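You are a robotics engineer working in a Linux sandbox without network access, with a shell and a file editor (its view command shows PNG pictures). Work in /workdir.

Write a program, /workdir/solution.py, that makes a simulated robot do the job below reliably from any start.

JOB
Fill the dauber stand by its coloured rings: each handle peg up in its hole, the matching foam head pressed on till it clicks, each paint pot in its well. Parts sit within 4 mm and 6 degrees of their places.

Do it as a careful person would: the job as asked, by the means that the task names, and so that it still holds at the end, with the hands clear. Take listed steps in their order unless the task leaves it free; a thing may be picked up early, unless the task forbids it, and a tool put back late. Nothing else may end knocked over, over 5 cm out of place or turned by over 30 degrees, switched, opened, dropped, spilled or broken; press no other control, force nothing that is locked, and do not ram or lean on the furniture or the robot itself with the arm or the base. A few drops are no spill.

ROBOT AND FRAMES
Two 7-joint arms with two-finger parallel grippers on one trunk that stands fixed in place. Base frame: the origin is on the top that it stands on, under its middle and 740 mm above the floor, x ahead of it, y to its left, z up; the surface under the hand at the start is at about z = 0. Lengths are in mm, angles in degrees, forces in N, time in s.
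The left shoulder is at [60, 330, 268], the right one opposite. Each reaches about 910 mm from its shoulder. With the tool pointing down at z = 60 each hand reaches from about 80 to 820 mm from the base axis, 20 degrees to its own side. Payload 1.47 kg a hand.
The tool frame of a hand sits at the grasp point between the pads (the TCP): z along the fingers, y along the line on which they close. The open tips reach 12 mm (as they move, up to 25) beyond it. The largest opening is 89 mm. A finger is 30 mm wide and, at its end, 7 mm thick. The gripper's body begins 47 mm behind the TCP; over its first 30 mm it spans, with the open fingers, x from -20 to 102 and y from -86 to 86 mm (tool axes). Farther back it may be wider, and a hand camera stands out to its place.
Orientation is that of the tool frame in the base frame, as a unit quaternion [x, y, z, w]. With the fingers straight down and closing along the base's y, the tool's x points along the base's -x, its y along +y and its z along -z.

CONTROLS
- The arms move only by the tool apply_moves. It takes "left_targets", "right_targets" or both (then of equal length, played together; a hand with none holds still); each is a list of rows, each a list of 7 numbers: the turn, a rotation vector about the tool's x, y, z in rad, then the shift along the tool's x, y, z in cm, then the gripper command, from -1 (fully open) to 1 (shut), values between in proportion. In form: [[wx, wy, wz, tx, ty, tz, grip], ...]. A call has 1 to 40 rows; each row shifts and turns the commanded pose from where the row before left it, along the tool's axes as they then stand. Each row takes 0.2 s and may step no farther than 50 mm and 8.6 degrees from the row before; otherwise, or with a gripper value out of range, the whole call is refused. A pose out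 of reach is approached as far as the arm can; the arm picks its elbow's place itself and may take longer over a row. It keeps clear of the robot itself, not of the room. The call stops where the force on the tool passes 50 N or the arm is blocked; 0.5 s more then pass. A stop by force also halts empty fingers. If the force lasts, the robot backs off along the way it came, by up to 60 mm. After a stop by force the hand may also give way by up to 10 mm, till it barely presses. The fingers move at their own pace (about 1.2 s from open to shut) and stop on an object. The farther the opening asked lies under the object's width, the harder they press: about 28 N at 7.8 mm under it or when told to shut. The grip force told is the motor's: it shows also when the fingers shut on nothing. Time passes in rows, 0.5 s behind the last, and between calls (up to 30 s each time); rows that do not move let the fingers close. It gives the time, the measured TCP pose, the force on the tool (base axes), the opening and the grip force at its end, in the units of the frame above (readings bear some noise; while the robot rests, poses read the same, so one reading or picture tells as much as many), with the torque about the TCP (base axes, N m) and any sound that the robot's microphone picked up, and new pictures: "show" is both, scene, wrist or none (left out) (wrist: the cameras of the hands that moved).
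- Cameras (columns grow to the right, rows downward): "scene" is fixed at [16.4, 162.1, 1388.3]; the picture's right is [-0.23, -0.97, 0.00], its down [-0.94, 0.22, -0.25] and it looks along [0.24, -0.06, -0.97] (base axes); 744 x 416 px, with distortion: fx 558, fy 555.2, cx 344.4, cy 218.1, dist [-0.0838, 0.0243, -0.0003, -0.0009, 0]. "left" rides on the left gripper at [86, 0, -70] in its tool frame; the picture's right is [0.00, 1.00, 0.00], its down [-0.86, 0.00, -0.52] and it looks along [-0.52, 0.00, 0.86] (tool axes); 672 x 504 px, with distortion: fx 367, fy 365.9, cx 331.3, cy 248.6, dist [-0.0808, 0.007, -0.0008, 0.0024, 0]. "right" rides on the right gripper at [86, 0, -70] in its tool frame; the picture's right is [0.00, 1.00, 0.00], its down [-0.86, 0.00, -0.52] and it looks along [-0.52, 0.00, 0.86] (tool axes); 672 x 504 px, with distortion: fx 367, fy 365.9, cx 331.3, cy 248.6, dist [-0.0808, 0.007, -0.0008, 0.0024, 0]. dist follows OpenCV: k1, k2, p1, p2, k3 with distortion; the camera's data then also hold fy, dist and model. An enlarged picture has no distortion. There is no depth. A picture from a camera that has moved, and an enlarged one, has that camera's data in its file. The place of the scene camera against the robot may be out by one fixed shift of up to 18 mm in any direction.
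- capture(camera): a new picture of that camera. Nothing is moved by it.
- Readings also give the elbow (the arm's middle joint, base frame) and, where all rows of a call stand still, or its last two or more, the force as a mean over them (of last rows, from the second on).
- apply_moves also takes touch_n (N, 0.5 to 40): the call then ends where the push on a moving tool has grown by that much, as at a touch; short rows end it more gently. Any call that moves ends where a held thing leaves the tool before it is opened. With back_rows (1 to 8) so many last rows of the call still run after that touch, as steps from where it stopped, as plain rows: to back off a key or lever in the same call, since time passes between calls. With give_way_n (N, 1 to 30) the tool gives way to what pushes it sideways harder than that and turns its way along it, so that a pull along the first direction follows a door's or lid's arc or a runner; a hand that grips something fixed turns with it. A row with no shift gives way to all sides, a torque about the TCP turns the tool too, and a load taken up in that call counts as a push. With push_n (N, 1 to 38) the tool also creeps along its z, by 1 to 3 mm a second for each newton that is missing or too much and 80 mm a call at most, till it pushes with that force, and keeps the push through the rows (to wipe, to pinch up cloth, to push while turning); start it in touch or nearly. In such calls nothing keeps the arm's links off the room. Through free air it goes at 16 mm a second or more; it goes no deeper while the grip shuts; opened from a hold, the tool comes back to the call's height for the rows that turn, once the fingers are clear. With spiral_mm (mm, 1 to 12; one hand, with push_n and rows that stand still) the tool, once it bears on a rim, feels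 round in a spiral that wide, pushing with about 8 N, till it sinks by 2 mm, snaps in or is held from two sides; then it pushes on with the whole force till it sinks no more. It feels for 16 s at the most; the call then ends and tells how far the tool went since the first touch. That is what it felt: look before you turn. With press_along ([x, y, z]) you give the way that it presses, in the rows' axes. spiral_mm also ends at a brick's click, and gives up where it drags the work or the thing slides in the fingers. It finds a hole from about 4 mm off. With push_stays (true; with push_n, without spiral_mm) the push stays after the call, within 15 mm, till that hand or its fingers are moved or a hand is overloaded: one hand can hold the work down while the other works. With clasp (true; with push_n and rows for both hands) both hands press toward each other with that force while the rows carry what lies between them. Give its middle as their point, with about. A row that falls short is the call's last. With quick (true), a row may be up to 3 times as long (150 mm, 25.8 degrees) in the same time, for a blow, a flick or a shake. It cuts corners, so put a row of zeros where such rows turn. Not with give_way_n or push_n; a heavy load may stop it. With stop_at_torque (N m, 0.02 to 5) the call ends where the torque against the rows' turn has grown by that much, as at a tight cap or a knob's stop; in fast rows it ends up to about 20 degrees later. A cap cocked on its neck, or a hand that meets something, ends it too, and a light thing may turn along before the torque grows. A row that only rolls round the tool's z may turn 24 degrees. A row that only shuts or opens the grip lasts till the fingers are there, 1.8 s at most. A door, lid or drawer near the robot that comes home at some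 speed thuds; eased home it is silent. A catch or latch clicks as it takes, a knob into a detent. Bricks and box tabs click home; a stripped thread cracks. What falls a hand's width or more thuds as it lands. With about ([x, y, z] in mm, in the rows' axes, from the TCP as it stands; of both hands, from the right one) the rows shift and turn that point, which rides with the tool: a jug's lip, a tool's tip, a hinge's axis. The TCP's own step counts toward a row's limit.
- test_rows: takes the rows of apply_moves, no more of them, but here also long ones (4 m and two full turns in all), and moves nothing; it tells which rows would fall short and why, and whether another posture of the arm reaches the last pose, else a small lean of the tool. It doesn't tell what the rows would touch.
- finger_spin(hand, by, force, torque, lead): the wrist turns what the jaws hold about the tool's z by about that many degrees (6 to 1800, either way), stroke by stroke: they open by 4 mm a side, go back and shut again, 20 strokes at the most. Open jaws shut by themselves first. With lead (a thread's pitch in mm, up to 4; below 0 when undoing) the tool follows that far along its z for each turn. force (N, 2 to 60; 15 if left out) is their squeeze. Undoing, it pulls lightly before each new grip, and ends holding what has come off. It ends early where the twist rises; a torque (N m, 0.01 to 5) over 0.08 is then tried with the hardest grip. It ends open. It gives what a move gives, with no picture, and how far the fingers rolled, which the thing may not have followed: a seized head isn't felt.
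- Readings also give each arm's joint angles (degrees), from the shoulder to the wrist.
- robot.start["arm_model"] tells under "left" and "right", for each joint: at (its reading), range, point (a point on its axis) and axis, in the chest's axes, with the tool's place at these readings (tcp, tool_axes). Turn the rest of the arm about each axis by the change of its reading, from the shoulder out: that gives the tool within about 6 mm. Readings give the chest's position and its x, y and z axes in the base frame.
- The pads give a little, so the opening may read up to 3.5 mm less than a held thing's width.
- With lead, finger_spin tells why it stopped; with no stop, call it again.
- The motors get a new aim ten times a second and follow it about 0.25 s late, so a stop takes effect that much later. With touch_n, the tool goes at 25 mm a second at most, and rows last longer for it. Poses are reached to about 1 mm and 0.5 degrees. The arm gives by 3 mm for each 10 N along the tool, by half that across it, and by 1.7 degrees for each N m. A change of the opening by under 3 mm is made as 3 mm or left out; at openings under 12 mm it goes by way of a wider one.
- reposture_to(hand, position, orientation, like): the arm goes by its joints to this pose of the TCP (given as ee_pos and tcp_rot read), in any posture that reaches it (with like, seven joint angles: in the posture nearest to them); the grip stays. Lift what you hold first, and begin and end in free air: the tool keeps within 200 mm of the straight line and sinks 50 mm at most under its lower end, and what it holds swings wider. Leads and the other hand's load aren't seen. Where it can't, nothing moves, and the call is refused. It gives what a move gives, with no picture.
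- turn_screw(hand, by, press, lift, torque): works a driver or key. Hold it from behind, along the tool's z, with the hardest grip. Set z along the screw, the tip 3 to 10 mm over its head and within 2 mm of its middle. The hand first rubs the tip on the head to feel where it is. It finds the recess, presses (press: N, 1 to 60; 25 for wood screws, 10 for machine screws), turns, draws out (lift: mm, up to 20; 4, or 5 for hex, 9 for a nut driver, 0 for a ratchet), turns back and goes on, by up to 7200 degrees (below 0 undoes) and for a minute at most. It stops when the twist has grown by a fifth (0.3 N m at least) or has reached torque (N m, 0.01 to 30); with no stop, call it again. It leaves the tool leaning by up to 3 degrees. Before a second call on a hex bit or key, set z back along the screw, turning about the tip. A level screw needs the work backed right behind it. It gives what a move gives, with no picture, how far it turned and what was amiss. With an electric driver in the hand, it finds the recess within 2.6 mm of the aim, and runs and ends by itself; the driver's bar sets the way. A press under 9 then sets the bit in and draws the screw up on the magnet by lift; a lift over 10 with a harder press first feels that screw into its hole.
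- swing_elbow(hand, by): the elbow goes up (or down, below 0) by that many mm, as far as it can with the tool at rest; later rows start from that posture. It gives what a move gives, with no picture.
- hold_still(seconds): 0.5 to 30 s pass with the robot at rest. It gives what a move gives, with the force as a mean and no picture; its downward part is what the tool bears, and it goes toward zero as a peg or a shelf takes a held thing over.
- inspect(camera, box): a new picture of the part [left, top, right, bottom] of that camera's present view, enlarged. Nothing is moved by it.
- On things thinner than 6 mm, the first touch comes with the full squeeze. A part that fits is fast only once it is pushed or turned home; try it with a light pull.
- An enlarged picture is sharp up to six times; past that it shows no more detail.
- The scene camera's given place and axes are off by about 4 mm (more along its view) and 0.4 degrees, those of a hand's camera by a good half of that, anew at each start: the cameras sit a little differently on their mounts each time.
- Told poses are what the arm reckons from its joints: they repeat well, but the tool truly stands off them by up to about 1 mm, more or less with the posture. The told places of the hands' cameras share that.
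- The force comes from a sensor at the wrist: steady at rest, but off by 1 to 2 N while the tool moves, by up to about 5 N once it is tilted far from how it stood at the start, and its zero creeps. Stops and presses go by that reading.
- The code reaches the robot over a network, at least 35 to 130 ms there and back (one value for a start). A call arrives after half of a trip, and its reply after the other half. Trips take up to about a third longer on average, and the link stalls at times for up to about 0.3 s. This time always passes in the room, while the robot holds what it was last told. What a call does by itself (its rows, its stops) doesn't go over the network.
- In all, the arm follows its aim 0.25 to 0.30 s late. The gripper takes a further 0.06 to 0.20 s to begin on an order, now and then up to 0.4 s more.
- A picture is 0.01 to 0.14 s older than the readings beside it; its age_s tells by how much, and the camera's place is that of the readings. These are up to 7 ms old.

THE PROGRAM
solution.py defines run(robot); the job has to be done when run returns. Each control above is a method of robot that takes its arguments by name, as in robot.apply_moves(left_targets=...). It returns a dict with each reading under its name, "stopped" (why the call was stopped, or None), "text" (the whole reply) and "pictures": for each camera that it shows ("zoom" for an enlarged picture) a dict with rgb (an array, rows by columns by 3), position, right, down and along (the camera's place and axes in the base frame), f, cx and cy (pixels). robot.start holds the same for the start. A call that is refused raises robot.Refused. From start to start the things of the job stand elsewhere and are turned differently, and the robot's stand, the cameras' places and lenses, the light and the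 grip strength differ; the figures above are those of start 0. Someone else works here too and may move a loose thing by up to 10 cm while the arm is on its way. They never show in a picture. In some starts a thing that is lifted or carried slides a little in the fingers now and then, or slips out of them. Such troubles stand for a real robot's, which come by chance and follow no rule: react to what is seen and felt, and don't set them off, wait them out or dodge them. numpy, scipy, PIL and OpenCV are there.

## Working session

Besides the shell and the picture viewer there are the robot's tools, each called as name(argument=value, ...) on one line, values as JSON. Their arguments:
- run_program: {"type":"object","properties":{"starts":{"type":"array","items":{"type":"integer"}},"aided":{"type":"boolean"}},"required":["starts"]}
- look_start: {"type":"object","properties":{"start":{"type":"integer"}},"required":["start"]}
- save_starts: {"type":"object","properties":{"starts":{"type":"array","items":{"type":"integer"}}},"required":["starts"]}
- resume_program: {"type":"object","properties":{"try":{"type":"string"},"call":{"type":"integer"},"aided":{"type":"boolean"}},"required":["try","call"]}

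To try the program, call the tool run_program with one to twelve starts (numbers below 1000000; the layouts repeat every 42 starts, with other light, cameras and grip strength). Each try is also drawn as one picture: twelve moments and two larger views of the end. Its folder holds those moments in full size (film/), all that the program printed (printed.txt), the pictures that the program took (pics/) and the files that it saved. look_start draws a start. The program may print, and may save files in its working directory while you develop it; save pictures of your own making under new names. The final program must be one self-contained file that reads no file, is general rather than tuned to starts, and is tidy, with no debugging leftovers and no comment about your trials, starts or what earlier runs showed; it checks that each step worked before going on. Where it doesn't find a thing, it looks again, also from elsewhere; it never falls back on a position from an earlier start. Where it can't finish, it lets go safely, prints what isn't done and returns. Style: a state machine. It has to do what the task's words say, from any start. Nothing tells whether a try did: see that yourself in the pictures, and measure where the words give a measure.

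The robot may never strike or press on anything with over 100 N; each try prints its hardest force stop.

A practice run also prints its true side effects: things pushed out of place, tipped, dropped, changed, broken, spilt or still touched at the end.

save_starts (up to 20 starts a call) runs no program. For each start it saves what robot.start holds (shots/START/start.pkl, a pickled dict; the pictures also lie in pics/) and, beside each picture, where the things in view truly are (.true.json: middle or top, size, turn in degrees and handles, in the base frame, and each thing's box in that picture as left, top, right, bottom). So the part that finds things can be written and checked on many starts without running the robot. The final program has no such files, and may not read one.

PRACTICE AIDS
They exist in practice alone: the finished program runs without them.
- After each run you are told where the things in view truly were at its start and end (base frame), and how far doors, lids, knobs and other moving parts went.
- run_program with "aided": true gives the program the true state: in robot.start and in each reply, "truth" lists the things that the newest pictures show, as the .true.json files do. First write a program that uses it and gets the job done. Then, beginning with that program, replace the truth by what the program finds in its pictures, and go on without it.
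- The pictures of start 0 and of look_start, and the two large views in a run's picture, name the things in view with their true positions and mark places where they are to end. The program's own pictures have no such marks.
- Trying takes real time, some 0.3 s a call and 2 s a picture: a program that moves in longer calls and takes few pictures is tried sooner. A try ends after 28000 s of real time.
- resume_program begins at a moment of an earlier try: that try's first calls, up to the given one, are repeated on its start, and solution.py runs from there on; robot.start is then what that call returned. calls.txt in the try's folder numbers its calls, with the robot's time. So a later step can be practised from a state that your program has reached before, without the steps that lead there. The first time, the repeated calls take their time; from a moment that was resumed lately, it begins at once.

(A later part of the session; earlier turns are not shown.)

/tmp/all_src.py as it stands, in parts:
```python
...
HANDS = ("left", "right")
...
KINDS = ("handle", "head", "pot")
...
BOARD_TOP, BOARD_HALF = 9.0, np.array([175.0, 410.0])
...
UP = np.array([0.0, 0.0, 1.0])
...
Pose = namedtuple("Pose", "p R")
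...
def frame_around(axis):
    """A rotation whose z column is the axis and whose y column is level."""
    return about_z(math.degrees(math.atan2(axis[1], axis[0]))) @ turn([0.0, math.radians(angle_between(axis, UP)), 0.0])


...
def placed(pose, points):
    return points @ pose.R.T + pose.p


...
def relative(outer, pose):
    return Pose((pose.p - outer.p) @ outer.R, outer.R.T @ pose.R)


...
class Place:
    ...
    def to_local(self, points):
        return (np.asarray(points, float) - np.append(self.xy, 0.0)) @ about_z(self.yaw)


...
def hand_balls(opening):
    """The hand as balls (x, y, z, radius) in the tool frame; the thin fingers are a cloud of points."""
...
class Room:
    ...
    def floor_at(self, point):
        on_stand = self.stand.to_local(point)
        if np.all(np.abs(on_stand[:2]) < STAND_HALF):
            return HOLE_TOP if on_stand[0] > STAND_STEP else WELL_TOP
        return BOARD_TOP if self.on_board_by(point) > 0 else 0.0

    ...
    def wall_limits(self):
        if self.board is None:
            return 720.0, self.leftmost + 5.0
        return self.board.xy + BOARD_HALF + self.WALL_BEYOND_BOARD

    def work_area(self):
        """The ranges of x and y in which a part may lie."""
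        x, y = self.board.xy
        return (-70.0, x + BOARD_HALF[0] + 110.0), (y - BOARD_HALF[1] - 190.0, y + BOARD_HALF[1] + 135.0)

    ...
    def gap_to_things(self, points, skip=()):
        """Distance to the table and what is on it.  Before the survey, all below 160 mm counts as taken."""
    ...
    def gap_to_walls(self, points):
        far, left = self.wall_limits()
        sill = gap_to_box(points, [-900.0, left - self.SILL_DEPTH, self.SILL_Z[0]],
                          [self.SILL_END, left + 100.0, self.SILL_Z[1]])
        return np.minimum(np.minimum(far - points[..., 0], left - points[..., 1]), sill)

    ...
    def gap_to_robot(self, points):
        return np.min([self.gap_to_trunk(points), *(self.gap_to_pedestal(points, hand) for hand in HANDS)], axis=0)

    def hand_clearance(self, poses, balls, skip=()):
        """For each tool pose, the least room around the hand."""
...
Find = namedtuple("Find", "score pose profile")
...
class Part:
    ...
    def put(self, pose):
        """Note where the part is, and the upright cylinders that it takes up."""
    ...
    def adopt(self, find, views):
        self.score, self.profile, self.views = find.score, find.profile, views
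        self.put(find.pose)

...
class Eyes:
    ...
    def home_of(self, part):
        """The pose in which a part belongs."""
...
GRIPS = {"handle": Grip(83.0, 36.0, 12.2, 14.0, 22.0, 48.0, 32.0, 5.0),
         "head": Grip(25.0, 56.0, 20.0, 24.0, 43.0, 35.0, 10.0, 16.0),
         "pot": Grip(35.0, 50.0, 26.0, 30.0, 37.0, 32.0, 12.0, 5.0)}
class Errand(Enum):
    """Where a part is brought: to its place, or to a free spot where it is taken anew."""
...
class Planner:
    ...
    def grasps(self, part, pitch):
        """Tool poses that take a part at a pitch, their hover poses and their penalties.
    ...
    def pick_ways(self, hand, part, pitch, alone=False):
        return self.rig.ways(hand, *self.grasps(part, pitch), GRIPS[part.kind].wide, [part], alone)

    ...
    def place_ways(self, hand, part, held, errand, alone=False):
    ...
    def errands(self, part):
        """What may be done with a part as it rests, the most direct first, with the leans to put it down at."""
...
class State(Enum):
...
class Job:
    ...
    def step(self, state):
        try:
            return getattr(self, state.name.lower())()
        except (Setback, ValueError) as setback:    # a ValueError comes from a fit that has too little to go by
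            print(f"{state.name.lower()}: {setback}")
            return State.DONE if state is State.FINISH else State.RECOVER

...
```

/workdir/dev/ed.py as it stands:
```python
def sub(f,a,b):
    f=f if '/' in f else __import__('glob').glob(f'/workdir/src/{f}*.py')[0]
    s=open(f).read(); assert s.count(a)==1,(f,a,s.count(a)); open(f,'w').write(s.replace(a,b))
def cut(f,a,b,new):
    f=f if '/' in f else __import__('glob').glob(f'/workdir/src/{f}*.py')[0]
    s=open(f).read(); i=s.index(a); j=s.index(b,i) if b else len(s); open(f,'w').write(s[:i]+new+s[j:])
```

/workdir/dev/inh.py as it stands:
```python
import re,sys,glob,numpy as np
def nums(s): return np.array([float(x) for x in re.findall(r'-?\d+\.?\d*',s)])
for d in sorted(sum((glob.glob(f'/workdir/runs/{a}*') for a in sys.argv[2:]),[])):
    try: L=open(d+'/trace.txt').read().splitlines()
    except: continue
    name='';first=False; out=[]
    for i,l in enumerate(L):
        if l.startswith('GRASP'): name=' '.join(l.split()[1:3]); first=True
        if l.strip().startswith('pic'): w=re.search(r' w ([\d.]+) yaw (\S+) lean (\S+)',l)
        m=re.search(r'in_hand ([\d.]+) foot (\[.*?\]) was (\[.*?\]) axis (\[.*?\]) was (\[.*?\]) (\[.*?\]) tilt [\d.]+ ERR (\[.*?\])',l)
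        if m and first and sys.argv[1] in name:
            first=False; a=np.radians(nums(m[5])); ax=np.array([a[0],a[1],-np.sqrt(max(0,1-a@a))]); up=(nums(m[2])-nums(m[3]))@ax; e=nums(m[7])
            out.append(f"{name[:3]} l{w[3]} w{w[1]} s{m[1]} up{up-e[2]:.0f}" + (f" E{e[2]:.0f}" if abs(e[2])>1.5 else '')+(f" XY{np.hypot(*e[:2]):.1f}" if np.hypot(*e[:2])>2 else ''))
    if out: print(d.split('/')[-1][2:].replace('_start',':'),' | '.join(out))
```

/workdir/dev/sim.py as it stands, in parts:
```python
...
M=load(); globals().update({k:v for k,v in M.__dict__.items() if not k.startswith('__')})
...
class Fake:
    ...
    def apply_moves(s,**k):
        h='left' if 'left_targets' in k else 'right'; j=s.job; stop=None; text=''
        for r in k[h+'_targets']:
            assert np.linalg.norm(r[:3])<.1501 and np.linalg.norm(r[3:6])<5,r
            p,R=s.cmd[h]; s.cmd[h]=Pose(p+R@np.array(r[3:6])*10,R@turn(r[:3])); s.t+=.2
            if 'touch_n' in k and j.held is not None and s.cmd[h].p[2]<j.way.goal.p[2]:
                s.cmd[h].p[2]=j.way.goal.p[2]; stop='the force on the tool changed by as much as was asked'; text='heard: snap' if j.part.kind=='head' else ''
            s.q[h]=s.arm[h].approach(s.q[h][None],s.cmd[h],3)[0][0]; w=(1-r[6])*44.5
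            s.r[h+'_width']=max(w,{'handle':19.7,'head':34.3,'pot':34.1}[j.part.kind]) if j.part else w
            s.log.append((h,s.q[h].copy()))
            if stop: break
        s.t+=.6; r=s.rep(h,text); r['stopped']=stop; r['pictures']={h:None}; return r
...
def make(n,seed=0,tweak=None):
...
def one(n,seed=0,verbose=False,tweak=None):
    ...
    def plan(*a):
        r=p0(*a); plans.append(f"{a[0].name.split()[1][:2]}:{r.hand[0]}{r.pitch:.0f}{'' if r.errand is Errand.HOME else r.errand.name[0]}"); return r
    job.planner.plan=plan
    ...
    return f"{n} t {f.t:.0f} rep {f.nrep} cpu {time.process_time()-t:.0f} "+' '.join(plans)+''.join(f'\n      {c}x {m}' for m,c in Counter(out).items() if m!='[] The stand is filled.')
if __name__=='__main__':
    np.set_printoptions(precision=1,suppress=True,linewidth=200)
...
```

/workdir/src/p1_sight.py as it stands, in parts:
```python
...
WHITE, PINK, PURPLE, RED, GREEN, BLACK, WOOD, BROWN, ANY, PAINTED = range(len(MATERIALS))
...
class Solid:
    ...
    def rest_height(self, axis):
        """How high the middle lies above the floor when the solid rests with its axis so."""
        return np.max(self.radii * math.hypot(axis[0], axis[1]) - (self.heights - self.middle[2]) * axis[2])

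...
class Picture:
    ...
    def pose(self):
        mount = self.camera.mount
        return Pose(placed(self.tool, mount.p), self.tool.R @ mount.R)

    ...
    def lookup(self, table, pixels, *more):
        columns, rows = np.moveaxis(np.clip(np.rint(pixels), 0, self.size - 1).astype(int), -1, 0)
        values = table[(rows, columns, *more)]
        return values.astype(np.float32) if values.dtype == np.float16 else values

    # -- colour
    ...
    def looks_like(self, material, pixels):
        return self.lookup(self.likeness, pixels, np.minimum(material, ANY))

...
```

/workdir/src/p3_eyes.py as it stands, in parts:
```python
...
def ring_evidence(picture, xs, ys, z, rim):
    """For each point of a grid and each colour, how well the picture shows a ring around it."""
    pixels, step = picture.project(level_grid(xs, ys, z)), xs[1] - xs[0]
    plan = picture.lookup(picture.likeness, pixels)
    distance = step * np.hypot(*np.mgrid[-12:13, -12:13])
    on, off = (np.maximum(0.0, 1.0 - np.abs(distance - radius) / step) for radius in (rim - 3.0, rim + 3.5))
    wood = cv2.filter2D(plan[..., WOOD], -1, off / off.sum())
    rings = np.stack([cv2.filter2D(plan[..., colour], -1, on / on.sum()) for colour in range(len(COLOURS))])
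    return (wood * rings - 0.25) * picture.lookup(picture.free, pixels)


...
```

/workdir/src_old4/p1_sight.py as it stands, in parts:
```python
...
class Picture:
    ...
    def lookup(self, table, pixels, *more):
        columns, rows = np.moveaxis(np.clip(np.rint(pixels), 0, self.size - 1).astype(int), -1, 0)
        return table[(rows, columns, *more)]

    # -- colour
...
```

```bash
cd /workdir && cat > /tmp/e1.py <<'E'
from ed import *
sub('p1','''        values = table[(rows, columns, *more)]
        return values.astype(np.float32) if values.dtype == np.float16 else values
''','''        return table[(rows, columns, *more)]
''')
sub('p1','np.minimum(material, ANY))','np.minimum(material, ANY)).astype(float)')
sub('p3','plan = picture.lookup(picture.likeness, pixels)','plan = picture.lookup(picture.likeness, pixels).astype(np.float32)')
sub('dev/sim.py',"'head':34.3","'head':28.4")
E
PYTHONPATH=dev python /tmp/e1.py && cat > dev/stress.py <<'E'
"""one odd part at a random place: stress.py kind rest n [zone]"""
from sim import *
np.set_printoptions(precision=0,suppress=True,linewidth=200)
def setup(kind,tilt,k,zone):
    rng=np.random.default_rng(k*7+tilt); n=int(rng.integers(42)); f,job=make(n,seed=k%10); room=job.room; eyes=job.eyes; M.print=lambda *a:None
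    s=State.SURVEY
    while s is not State.CHOOSE: s=job.step(s)
    c=int(rng.integers(5)); part=room.parts[kind,c]; order=list(rng.permutation(5)); 
    for (k2,c2),p in room.parts.items():
        if p is part: continue
        if KINDS.index(k2)<KINDS.index(kind) or (k2==kind and order.index(c2)<order.index(c)):
            if k2=='handle': room.sockets.append(p.pose.p[:2])
            p.profile=k2; p.put(eyes.home_of(p)); p.placed=True
    if kind=='handle': room.sockets.append(part.pose.p[:2])
    old=part.middle; part.pillars=[]; sol=part.solid
    while True:
        (x0,x1),(y0,y1)=room.work_area()
        if zone=='board': xy=room.board.xy+rng.uniform(-1,1,2)*BOARD_HALF
        elif zone=='near': xy=np.array([rng.uniform(20,200),rng.uniform(-260,260)])
        elif zone=='path': xy=old[:2]+rng.uniform()*(eyes.home_of(part).p[:2]-old[:2])+rng.normal(0,35,2)
        else: xy=np.array([rng.uniform(x0,x1),rng.uniform(y0,y1)])
        a=rng.uniform(0,2*np.pi); tl=np.radians(tilt); ax=np.array([np.cos(a)*np.sin(tl),np.sin(a)*np.sin(tl),np.cos(tl)]); R=frame_around(ax)
        fl=room.floor_at(np.append(xy,0))
        if fl>BOARD_TOP: continue
        mid=np.append(xy,fl+sol.rest_height(ax)); pose=Pose(mid-R@sol.middle,R); pts=placed(pose,sol.rim_points)
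        if room.gap_to_things(pts).min()>-0.5 and room.gap_to_robot(pts).min()>3 and room.gap_to_walls(pts).min()>3: break
    part.adopt(Find(.9,pose,kind),[]); job.is_due=lambda p,d=job.is_due: p is part and d(p)
    job.inspect=lambda:State.DONE
    job.search=lambda:(setattr(part,'score',.9),State.CHOOSE)[1]
    return f,job,part,n
def case(a):
    kind,tilt,k,zone=a
    f,job,part,n=setup(*a); room=job.room; out=[]; plans=[]; M.print=lambda *a:out.append(' '.join(a)); p0=job.planner.plan
    def plan(*a):
        r=p0(*a); plans.append(f"{r.hand[0]}{r.pitch:.0f}{'' if r.errand is Errand.HOME else r.errand.name[0]}"); return r
    job.planner.plan=plan; job.SETBACKS=4
    d=f"k{k} L{n} {part.middle} ax {part.axis*100} stand {room.stand.to_local(part.middle)[:2]} gap {room.gap_to_things(placed(part.pose,GRIPS[kind].height*UP)[None]+[0,0,12],[part])[0]:.0f}"; t=f.t
    s=State.CHOOSE
    while s is not State.DONE: s=job.step(s)
    return part.placed,f"{d} t {f.t-t:.0f} {' '.join(plans)} {dict(Counter(o.split(':')[0]+':'+o.split(':')[1][:8] for o in out))}",len(out)
if __name__=='__main__':
    from multiprocessing import Pool
    kind,tilt,N=sys.argv[1],int(sys.argv[2]),int(sys.argv[3]); zone=sys.argv[4] if len(sys.argv)>4 else 'board'; ok=0; P0=Counter()
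    with Pool(2) as P:
        for good,s,nb in P.imap(case,[(kind,tilt,k,zone) for k in range(N)]):
            ok+=good; P0[s.split(' t ')[1].split('{')[0].split(' ',1)[1].replace('l','').replace('r','')]+=1
            if not good or nb: print('OK ' if good else 'BAD',s,flush=True)
    print(kind,tilt,zone,ok,'of',N,P0.most_common(8))
E
cd dev; export OMP_NUM_THREADS=1; time python stress.py handle 87 30 path
```

```text
BAD k0 L25 [270. 288.  17.] ax [ 74. -67.   5.] stand [  2. 358.] gap 22 t 0  {'approach: no hand': 4}
BAD k1 L1 [281. 387.  17.] ax [ 76. -65.   5.] stand [-37. 207.] gap 22 t 0  {'approach: no hand': 4}
BAD k2 L13 [304. 150.  17.] ax [-58. -82.   5.] stand [-14. 220.] gap 22 t 0  {'approach: no hand': 4}
BAD k3 L0 [355. 376.  17.] ax [17. 98.  5.] stand [ 37. 296.] gap 15 t 0  {'approach: no hand': 4}
BAD k4 L26 [224. 350.  17.] ax [-84.  54.   5.] stand [-94. 370.] gap 25 t 0  {'approach: no hand': 4}
BAD k5 L36 [281. 167.  17.] ax [ 81. -59.   5.] stand [-37. 237.] gap 12 t 0  {'approach: no hand': 4}
BAD k6 L23 [261. 187.  17.] ax [34. 94.  5.] stand [-57. 207.] gap 12 t 0  {'approach: no hand': 4}
BAD k9 L21 [350. 189.  17.] ax [ 66. -75.   5.] stand [ 32. 209.] gap 22 t 0  {'approach: no hand': 4}
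BAD k12 L33 [358.  97.  17.] ax [-65. -76.   5.] stand [ 40. 217.] gap 12 t 0  {'approach: no hand': 4}
BAD k13 L23 [278. 319.  17.] ax [ 15. -99.   5.] stand [-40. 339.] gap 14 t 0  {'approach: no hand': 4}
BAD k14 L11 [162. 117.  17.] ax [-72.  69.   5.] stand [-106.  187.] gap 28 t 0  {'approach: no hand': 4}
BAD k15 L34 [249. 130.  17.] ax [40. 91.  5.] stand [-69. 150.] gap 21 t 0  {'approach: no hand': 4}
BAD k16 L17 [251. 180.  17.] ax [ -4. 100.   5.] stand [-67. 300.] gap 20 t 0 r-62 r-62 {'approach: no way ': 2, 'approach: no hand': 2}
BAD k17 L22 [254. 247.  17.] ax [-99.  16.   5.] stand [-64. 267.] gap 22 t 0  {'approach: no hand': 4}
BAD k19 L33 [298. 112.  17.] ax [ 51. -86.   5.] stand [-20. 232.] gap 11 t 0  {'approach: no hand': 4}
BAD k20 L17 [391. 145.  17.] ax [-94. -35.   5.] stand [ 73. 265.] gap 22 t 0  {'approach: no hand': 4}
BAD k21 L19 [282. 191.  17.] ax [ 62. -79.   5.] stand [-36. 211.] gap 22 t 0  {'approach: no hand': 4}
BAD k22 L18 [267. 272.  17.] ax [-98.  16.   5.] stand [-51. 192.] gap 14 t 0  {'approach: no hand': 4}
BAD k23 L22 [359. 196.  17.] ax [  8. 100.   5.] stand [ 41. 216.] gap 22 t 0  {'approach: no hand': 4}
BAD k25 L31 [219. 226.  17.] ax [-98.  19.   5.] stand [-49. 196.] gap 10 t 0  {'approach: no hand': 4}
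BAD k27 L26 [270. 187.  17.] ax [-92. -38.   5.] stand [-48. 207.] gap 14 t 0  {'approach: no hand': 4}
BAD k29 L11 [168.  74.  17.] ax [97. 22.  5.] stand [-100.  144.] gap 15 t 0  {'approach: no hand': 4}
handle 87 path 8 of 30 [(' ', 21), ('-62 ', 4), ('35 ', 3), ('62 ', 1), ('-62 -62 ', 1)]
real	1m26.464s
user	2m47.474s
sys	0m1.391s
```

```bash
cd /workdir/dev && cat > d5.py <<'E'
from stress import *
kind,tilt,zone=sys.argv[1],int(sys.argv[2]),sys.argv[3]
for k in map(int,sys.argv[4:]):
    f,job,part,n=setup(kind,tilt,k,zone); room=job.room; pl=job.planner
    print('k',k,part.name,part.middle,part.axis*100,'home',job.eyes.home_of(part).p,'walls',room.wall_limits())
    for errand,leans in pl.errands(part):
      for h in HANDS:
        s=''
        for lean in leans:
            pitch=lean+math.copysign(errand.tilt,lean); g,hv,pen=pl.grasps(part,pitch)
            if not len(g.p): continue
            gap=room.hand_clearance(g,hand_balls(GRIPS[part.kind].wide),[part]).max()
            picks=pl.pick_ways(h,part,pitch,True); puts=pl.place_ways(h,part,relative(Pose(g.p[0],g.R[0]),part.pose),errand,True)
            s+=f" {pitch:.0f}:n{len(g.p)}p{pen.min():.0f}g{gap:.0f}/{round(picks[0].cost) if picks else '-'}/{round(puts[0].cost) if puts else '-'}"
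        print('  ',errand.name,h,s)
E
export OMP_NUM_THREADS=1; python d5.py handle 87 path 0 1 2 4 9 17 20 23
```

```text
k 0 purple handle [270. 288.  17.] [ 74. -67.   5.] home [ 297. -134.   17.] walls [655. 490.]
   HOME left  24:n1p26g-20/-/2 -24:n1p26g-43/-/2 35:n1p23g-11/-/2 -35:n1p23g-18/-/3 45:n1p19g-5/-/2 -45:n1p19g-5/-/3 55:n1p16g-2/-/2 -55:n1p16g-2/-/4 62:n1p14g-2/-/3 -62:n1p14g-2/-/4
   HOME right  24:n1p26g-20/-/2 -24:n1p26g-43/-/2 35:n1p23g-11/-/2 -35:n1p23g-18/-/3 45:n1p19g-5/-/2 -45:n1p19g-5/-/3 55:n1p16g-2/-/3 -55:n1p16g-2/-/4 62:n1p14g-2/-/3 -62:n1p14g-2/-/5
   STANDING left  24:n1p26g-20/-/8 -24:n1p26g-43/-/11 35:n1p23g-11/-/8 -35:n1p23g-18/-/11 45:n1p19g-5/-/8 -45:n1p19g-5/-/11 55:n1p16g-2/-/9 -55:n1p16g-2/-/13 62:n1p14g-2/-/9 -62:n1p14g-2/-/15
   STANDING right  24:n1p26g-20/-/11 -24:n1p26g-43/-/11 35:n1p23g-11/-/11 -35:n1p23g-18/-/11 45:n1p19g-5/-/11 -45:n1p19g-5/-/11 55:n1p16g-2/-/16 -55:n1p16g-2/-/15 62:n1p14g-2/-/19 -62:n1p14g-2/-/20
k 1 pink handle [281. 387.  17.] [ 76. -65.   5.] home [347. 308.  17.] walls [705. 740.]
   HOME left  24:n1p26g-12/-/1 -24:n1p26g-43/-/2 35:n1p23g-4/-/1 -35:n1p23g-18/-/3 45:n1p19g-4/-/1 -45:n1p19g-4/-/3 55:n1p16g-4/-/1 -55:n1p16g-4/-/6 62:n1p14g-3/-/1 -62:n1p14g-3/-/8
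   HOME right  24:n1p26g-12/-/6 -24:n1p26g-43/-/6 35:n1p23g-4/-/5 -35:n1p23g-18/-/5 45:n1p19g-4/-/11 -45:n1p19g-4/-/6 55:n1p16g-4/-/17 -55:n1p16g-4/-/15 62:n1p14g-3/-/20 -62:n1p14g-3/-/19
   STANDING left  24:n1p26g-12/-/3 -24:n1p26g-43/-/4 35:n1p23g-4/-/3 -35:n1p23g-18/-/4 45:n1p19g-4/-/3 -45:n1p19g-4/-/5 55:n1p16g-4/-/4 -55:n1p16g-4/-/6 62:n1p14g-3/-/4 -62:n1p14g-3/-/6
   STANDING right  24:n1p26g-12/-/11 -24:n1p26g-43/-/11 35:n1p23g-4/-/10 -35:n1p23g-18/-/10 45:n1p19g-4/-/11 -45:n1p19g-4/-/10 55:n1p16g-4/-/11 -55:n1p16g-4/-/11 62:n1p14g-3/-/14 -62:n1p14g-3/-/12
k 2 green handle [304. 150.  17.] [-58. -82.   5.] home [347.  -6.  17.] walls [705. 490.]
   HOME left  24:n1p26g-3/-/2 -24:n1p26g-34/-/2 35:n1p23g-1/-/2 -35:n1p23g-18/-/2 45:n1p19g-2/-/2 -45:n1p19g-2/-/3 55:n1p16g-2/-/3 -55:n1p16g-2/-/4 62:n1p14g-3/-/3 -62:n1p14g-3/-/4
   HOME right  24:n1p26g-3/-/3 -24:n1p26g-34/-/3 35:n1p23g-1/-/3 -35:n1p23g-18/-/3 45:n1p19g-2/-/4 -45:n1p19g-2/-/3 55:n1p16g-2/-/4 -55:n1p16g-2/-/4 62:n1p14g-3/-/4 -62:n1p14g-3/-/4
   STANDING left  24:n1p26g-3/-/4 -24:n1p26g-34/-/5 35:n1p23g-1/-/4 -35:n1p23g-18/-/6 45:n1p19g-2/-/5 -45:n1p19g-2/-/7 55:n1p16g-2/-/5 -55:n1p16g-2/-/7 62:n1p14g-3/-/5 -62:n1p14g-3/-/8
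   STANDING right  24:n1p26g-3/-/7 -24:n1p26g-34/-/7 35:n1p23g-1/-/7 -35:n1p23g-18/-/7 45:n1p19g-2/-/7 -45:n1p19g-2/-/7 55:n1p16g-2/-/7 -55:n1p16g-2/-/8 62:n1p14g-3/-/9 -62:n1p14g-3/-/9
k 4 red handle [224. 350.  17.] [-84.  54.   5.] home [347.  44.  17.] walls [705. 540.]
   HOME left  24:n1p26g-5/-/2 -24:n1p26g-34/-/2 35:n1p23g-7/-/1 -35:n1p23g-9/-/2 45:n1p19g-26/-/2 -45:n1p19g-26/-/4 55:n1p16g-29/-/3 -55:n1p16g-29/-/4 62:n1p14g-27/-/3 -62:n1p14g-27/-/5
   HOME right  24:n1p26g-5/-/3 -24:n1p26g-34/-/3 35:n1p23g-7/-/3 -35:n1p23g-9/-/3 45:n1p19g-26/-/4 -45:n1p19g-26/-/4 55:n1p16g-29/-/4 -55:n1p16g-29/-/4 62:n1p14g-27/-/4 -62:n1p14g-27/-/4
   STANDING left  24:n1p26g-5/-/4 -24:n1p26g-34/-/6 35:n1p23g-7/-/4 -35:n1p23g-9/-/6 45:n1p19g-26/-/5 -45:n1p19g-26/-/7 55:n1p16g-29/-/5 -55:n1p16g-29/-/8 62:n1p14g-27/-/5 -62:n1p14g-27/-/8
   STANDING right  24:n1p26g-5/-/7 -24:n1p26g-34/-/7 35:n1p23g-7/-/7 -35:n1p23g-9/-/7 45:n1p19g-26/-/7 -45:n1p19g-26/-/8 55:n1p16g-29/-/8 -55:n1p16g-29/-/8 62:n1p14g-27/-/9 -62:n1p14g-27/-/9
k 9 white handle [350. 189.  17.] [ 66. -75.   5.] home [ 347. -148.   17.] walls [705. 540.]
   HOME left  24:n1p26g-13/-/2 -24:n1p26g-43/-/2 35:n1p23g-8/-/2 -35:n1p23g-18/-/3 45:n1p19g-9/-/4 -45:n1p19g-9/-/3 55:n1p16g-12/-/4 -55:n1p16g-12/-/4 62:n1p14g-15/-/4 -62:n1p14g-15/-/4
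   HOME right  24:n1p26g-13/-/2 -24:n1p26g-43/-/2 35:n1p23g-8/-/2 -35:n1p23g-18/-/3 45:n1p19g-9/-/2 -45:n1p19g-9/-/3 55:n1p16g-12/-/4 -55:n1p16g-12/-/5 62:n1p14g-15/-/6 -62:n1p14g-15/-/6
   STANDING left  24:n1p26g-13/-/8 -24:n1p26g-43/-/9 35:n1p23g-8/-/8 -35:n1p23g-18/-/10 45:n1p19g-9/-/8 -45:n1p19g-9/-/10 55:n1p16g-12/-/9 -55:n1p16g-12/-/11 62:n1p14g-15/-/9 -62:n1p14g-15/-/11
   STANDING right  24:n1p26g-13/-/11 -24:n1p26g-43/-/11 35:n1p23g-8/-/11 -35:n1p23g-18/-/11 45:n1p19g-9/-/11 -45:n1p19g-9/-/11 55:n1p16g-12/-/11 -55:n1p16g-12/-/12 62:n1p14g-15/-/13 -62:n1p14g-15/-/13
k 17 green handle [254. 247.  17.] [-99.  16.   5.] home [347. -84.  17.] walls [705. 540.]
   HOME left  24:n1p26g-46/-/3 -24:n1p26g-46/-/3 35:n1p23g-38/-/3 -35:n1p23g-38/-/3 45:n1p19g-42/-/2 -45:n1p19g-42/-/4 55:n1p16g-39/-/3 -55:n1p16g-39/-/5 62:n1p14g-21/-/3 -62:n1p14g-21/-/5
   HOME right  24:n1p26g-46/-/2 -24:n1p26g-46/-/2 35:n1p23g-38/-/2 -35:n1p23g-38/-/2 45:n1p19g-42/-/2 -45:n1p19g-42/-/3 55:n1p16g-39/-/4 -55:n1p16g-39/-/4 62:n1p14g-21/-/4 -62:n1p14g-21/-/4
   STANDING left  24:n1p26g-46/-/8 -24:n1p26g-46/-/12 35:n1p23g-38/-/8 -35:n1p23g-38/-/12 45:n1p19g-42/-/9 -45:n1p19g-42/-/12 55:n1p16g-39/-/11 -55:n1p16g-39/-/16 62:n1p14g-21/-/- -62:n1p14g-21/-/-
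   STANDING right  24:n1p26g-46/-/12 -24:n1p26g-46/-/12 35:n1p23g-38/-/12 -35:n1p23g-38/-/12 45:n1p19g-42/-/12 -45:n1p19g-42/-/13 55:n1p16g-39/-/14 -55:n1p16g-39/-/16 62:n1p14g-21/-/- -62:n1p14g-21/-/-
k 20 purple handle [391. 145.  17.] [-94. -35.   5.] home [ 347. -120.   17.] walls [705. 440.]
   HOME left  24:n1p26g-35/-/3 -24:n1p26g-43/-/3 35:n1p23g-31/-/3 -35:n1p23g-31/-/3 45:n1p19g-23/-/3 -45:n1p19g-19/-/3 55:n1p16g-15/-/4 -55:n1p16g-17/-/3 62:n1p14g-2/-/4 -62:n1p14g-23/-/4
   HOME right  24:n1p26g-35/-/2 -24:n1p26g-43/-/2 35:n1p23g-31/-/2 -35:n1p23g-31/-/2 45:n1p19g-23/-/2 -45:n1p19g-19/-/3 55:n1p16g-15/-/3 -55:n1p16g-17/-/4 62:n1p14g-2/-/4 -62:n1p14g-23/-/4
   STANDING left  24:n1p26g-35/-/9 -24:n1p26g-43/-/10 35:n1p23g-31/-/7 -35:n1p23g-31/-/10 45:n1p19g-23/-/7 -45:n1p19g-19/-/9 55:n1p16g-15/-/8 -55:n1p16g-17/-/9 62:n1p14g-2/-/8 -62:n1p14g-23/-/10
   STANDING right  24:n1p26g-35/-/8 -24:n1p26g-43/-/8 35:n1p23g-31/-/8 -35:n1p23g-31/-/8 45:n1p19g-23/-/8 -45:n1p19g-19/-/8 55:n1p16g-15/-/10 -55:n1p16g-17/-/10 62:n1p14g-2/-/16 -62:n1p14g-23/-/14
k 23 red handle [359. 196.  17.] [  8. 100.   5.] home [347. -20.  17.] walls [705. 540.]
   HOME left  24:n1p26g-30/-/2 -24:n1p26g-43/-/3 35:n1p23g-20/-/2 -35:n1p23g-19/-/3 45:n1p19g-1/-/2 -45:n1p19g-20/-/4 55:n1p16g-4/-/2 -55:n1p16g-19/-/5 62:n1p14g-5/-/3 -62:n1p14g-5/-/5
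   HOME right  24:n1p26g-30/-/3 -24:n1p26g-43/-/3 35:n1p23g-20/-/3 -35:n1p23g-19/-/2 45:n1p19g-1/-/4 -45:n1p19g-20/-/3 55:n1p16g-4/-/4 -55:n1p16g-19/-/4 62:n1p14g-5/-/4 -62:n1p14g-5/-/4
   STANDING left  24:n1p26g-30/-/6 -24:n1p26g-43/-/9 35:n1p23g-20/-/6 -35:n1p23g-19/-/9 45:n1p19g-1/-/6 -45:n1p19g-20/-/9 55:n1p16g-4/-/6 -55:n1p16g-19/-/10 62:n1p14g-5/-/8 -62:n1p14g-5/-/11
   STANDING right  24:n1p26g-30/-/9 -24:n1p26g-43/-/9 35:n1p23g-20/-/9 -35:n1p23g-19/-/9 45:n1p19g-1/-/9 -45:n1p19g-20/-/9 55:n1p16g-4/-/9 -55:n1p16g-19/-/9 62:n1p14g-5/-/12 -62:n1p14g-5/-/12
```

```bash
cd /workdir && grep -l "^END" runs/*/trace.txt | tr '\n' ' '; grep -c "^GRASP" runs/*/trace.txt | tr '\n' ' '; echo; grep -H -i -e "slipped" -e "thud" -e "left the" -e "leaves" runs/*/trace.txt | cut -c1-260; python dev/inh.py handle 008 009 012 013 014 015 016; python dev/inh.py pot 008 009 012 013 014 015 016
```

```text
runs/011_start0/trace.txt runs/012_start1/trace.txt runs/012_start10/trace.txt runs/012_start19/trace.txt runs/012_start6/trace.txt runs/016_start52/trace.txt runs/016_start55/trace.txt runs/016_start57/trace.txt runs/016_start72/trace.txt runs/016_start76/trace.txt runs/016_start81/trace.txt runs/009_start1/trace.txt:0 runs/009_start10/trace.txt:0 runs/009_start19/trace.txt:0 runs/009_start22/trace.txt:0 runs/009_start34/trace.txt:0 runs/009_start6/trace.txt:0 runs/009_start7/trace.txt:0 runs/009_start8/trace.txt:0 runs/010_start0/trace.txt:0 runs/011_start0/trace.txt:15 runs/012_start1/trace.txt:10 runs/012_start10/trace.txt:20 runs/012_start19/trace.txt:19 runs/012_start6/trace.txt:15 runs/016_start43/trace.txt:0 runs/016_start48/trace.txt:0 runs/016_start52/trace.txt:14 runs/016_start55/trace.txt:20 runs/016_start57/trace.txt:15 runs/016_start59/trace.txt:0 runs/016_start61/trace.txt:0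 runs/016_start64/trace.txt:0 runs/016_start69/trace.txt:0 runs/016_start72/trace.txt:16 runs/016_start76/trace.txt:16 runs/016_start81/trace.txt:19 
runs/012_start1/trace.txt:    call apply_moves {} t 304.2 stopped: stopped in row 9 (left hand): the held thing left the tool; the commanded pose is now the measured one [] z [283.4 143.6 172.7] w 31.6 F [0.3, 0.3, 0.2]
runs/012_start1/trace.txt:  >> carry: the left arm was stopped on its way: stopped in row 9 (left hand): the held thing left the tool; the commanded pose is now the measured one
runs/016_start81/trace.txt:    call apply_moves {} t 766.3 stopped: stopped in row 4 (right hand): the held thing left the tool; the commanded pose is now the measured one [] z [ 326.7 -359.1  118.1] w 26.0 F [-0.4, -0.3, -0.2]
runs/016_start81/trace.txt:  >> grasp: the right arm was stopped on its way: stopped in row 4 (right hand): the held thing left the tool; the commanded pose is now the measured one
2:1 pin l12 w19.7 s0.39 up0 E-2 | whi l0 w19.7 s0.43 up0 | pur l0 w19.7 s0.31 up0 | gre l0 w19.7 s0.63 up-0 | red l-0 w19.7 s0.59 up1 E-2
2:10 pin l13 w19.5 s0.40 up1 E-3 | whi l1 w19.5 s0.43 up0 | pur l-0 w19.5 s0.53 up-9 E-2 | gre l12 w19.5 s0.73 up1 | red l12 w19.5 s0.74 up-0
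2:19 pin l12 w19.6 s0.46 up0 | whi l-0 w19.6 s0.51 up-0 | pur l0 w19.6 s0.36 up0 | gre l12 w19.6 s0.74 up0 XY2.1 | red l12 w19.6 s0.75 up-0 XY2.5
2:6 pin l12 w19.5 s0.47 up-0 | whi l-0 w19.5 s0.54 up0 | pur l1 w19.5 s0.41 up0 E-2 | gre l12 w19.5 s0.76 up-0 XY2.6 | red l12 w19.5 s0.73 up0 XY2.7
6:52 pin l12 w19.7 s0.55 up0 | whi l0 w19.7 s0.51 up0 | pur l-0 w19.7 s0.45 up-1 | gre l12 w19.7 s0.66 up-0 | red l12 w19.7 s0.67 up-0
6:55 pin l0 w19.6 s0.37 up0 | whi l-0 w19.6 s0.57 up-0 | pur l-0 w19.6 s0.48 up-0 | gre l12 w19.6 s0.76 up1 | red l12 w19.6 s0.60 up-0
6:57 pin l12 w19.5 s0.40 up1 | whi l0 w19.5 s0.45 up-0 | pur l0 w19.5 s0.30 up-1 | gre l0 w19.5 s0.61 up1 | red l-0 w19.5 s0.62 up-0
6:72 pin l1 w19.5 s0.38 up0 | whi l0 w19.5 s0.49 up-0 | pur l0 w19.5 s0.44 up-1 E2 | gre l12 w19.5 s0.71 up-0 | red l12 w19.5 s0.58 up-1
6:76 pin l12 w19.7 s0.44 up-0 | whi l0 w19.7 s0.42 up0 | pur l0 w19.7 s0.32 up-0 | gre l12 w19.7 s0.66 up0 | red l12 w19.7 s0.65 up-0
6:81 pin l12 w19.6 s0.57 up-0 | whi l0 w19.6 s0.47 up-0 | pur l0 w19.6 s0.57 up0 | gre l12 w19.6 s0.70 up0 | red l12 w19.6 s0.67 up0
2:10 whi l24 w34.1 s0.67 up0 | pur l24 w33.5 s0.65 up-5 | gre l24 w34.1 s0.63 up-0 | pin l25 w33.5 s0.63 up-1 | red l0 w33.5 s0.85 up-6 | pin l24 w33.5 s0.70 up-4 | gre l24 w34.1 s0.62 up-1 | gre l23 w34.1 s0.65 up1 | pin l24 w33.5 s0.65 up-0 | pin l24 w33.5 s0.67 up-2
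2:19 pur l24 w34.0 s0.55 up0 | gre l24 w33.7 s0.73 up0 | whi l-62 w33.7 s0.76 up0 | whi l24 w33.7 s0.70 up-0 | pin l24 w33.7 s0.71 up-0 | red l24 w34.0 s0.64 up-0 | gre l24 w34.0 s0.65 up0 | gre l24 w34.0 s0.64 up0 | gre l24 w34.0 s0.63 up0
2:6 pur l24 w33.5 s0.60 up-0 | gre l24 w33.5 s0.63 up0 | whi l24 w34.1 s0.67 up1 | pin l24 w34.1 s0.72 up-1
6:52 pur l24 w33.6 s0.58 up1 | gre l18 w34.1 s0.79 up-0 | whi l24 w34.1 s0.72 up0 | pin l24 w33.6 s0.73 up-0 | red l1 w33.6 s0.85 up0
6:55 pur l12 w33.6 s0.77 up0 | gre l24 w33.6 s0.66 up-0 | pin l24 w33.6 s0.70 up-1 | red l24 w34.0 s0.66 up0 | whi l-62 w33.6 s0.50 up-2 E2 XY2.4 | whi l24 w33.6 s0.66 up-0
6:57 pin l24 w33.6 s0.71 up0 | pur l24 w33.6 s0.65 up0 | gre l24 w33.6 s0.68 up0 | whi l18 w33.6 s0.87 up-0 | red l18 w33.9 s0.77 up-0
6:72 pin l24 w33.6 s0.69 up0 | pur l24 w33.9 s0.64 up-0 | gre l24 w33.6 s0.65 up-0 | whi l24 w33.9 s0.75 up0
6:76 pin l24 w34.1 s0.71 up-0 | red l24 w33.6 s0.68 up-0 | pur l24 w33.6 s0.62 up0 | gre l18 w33.6 s0.76 up-0
6:81 pin l24 w33.6 s0.80 up-0 | red l24 w34.0 s0.71 up-0 | pur l24 w33.6 s0.72 up-0 | gre l17 w33.6 s0.79 up-0 | whi l18 w33.6 s0.88 up0
```

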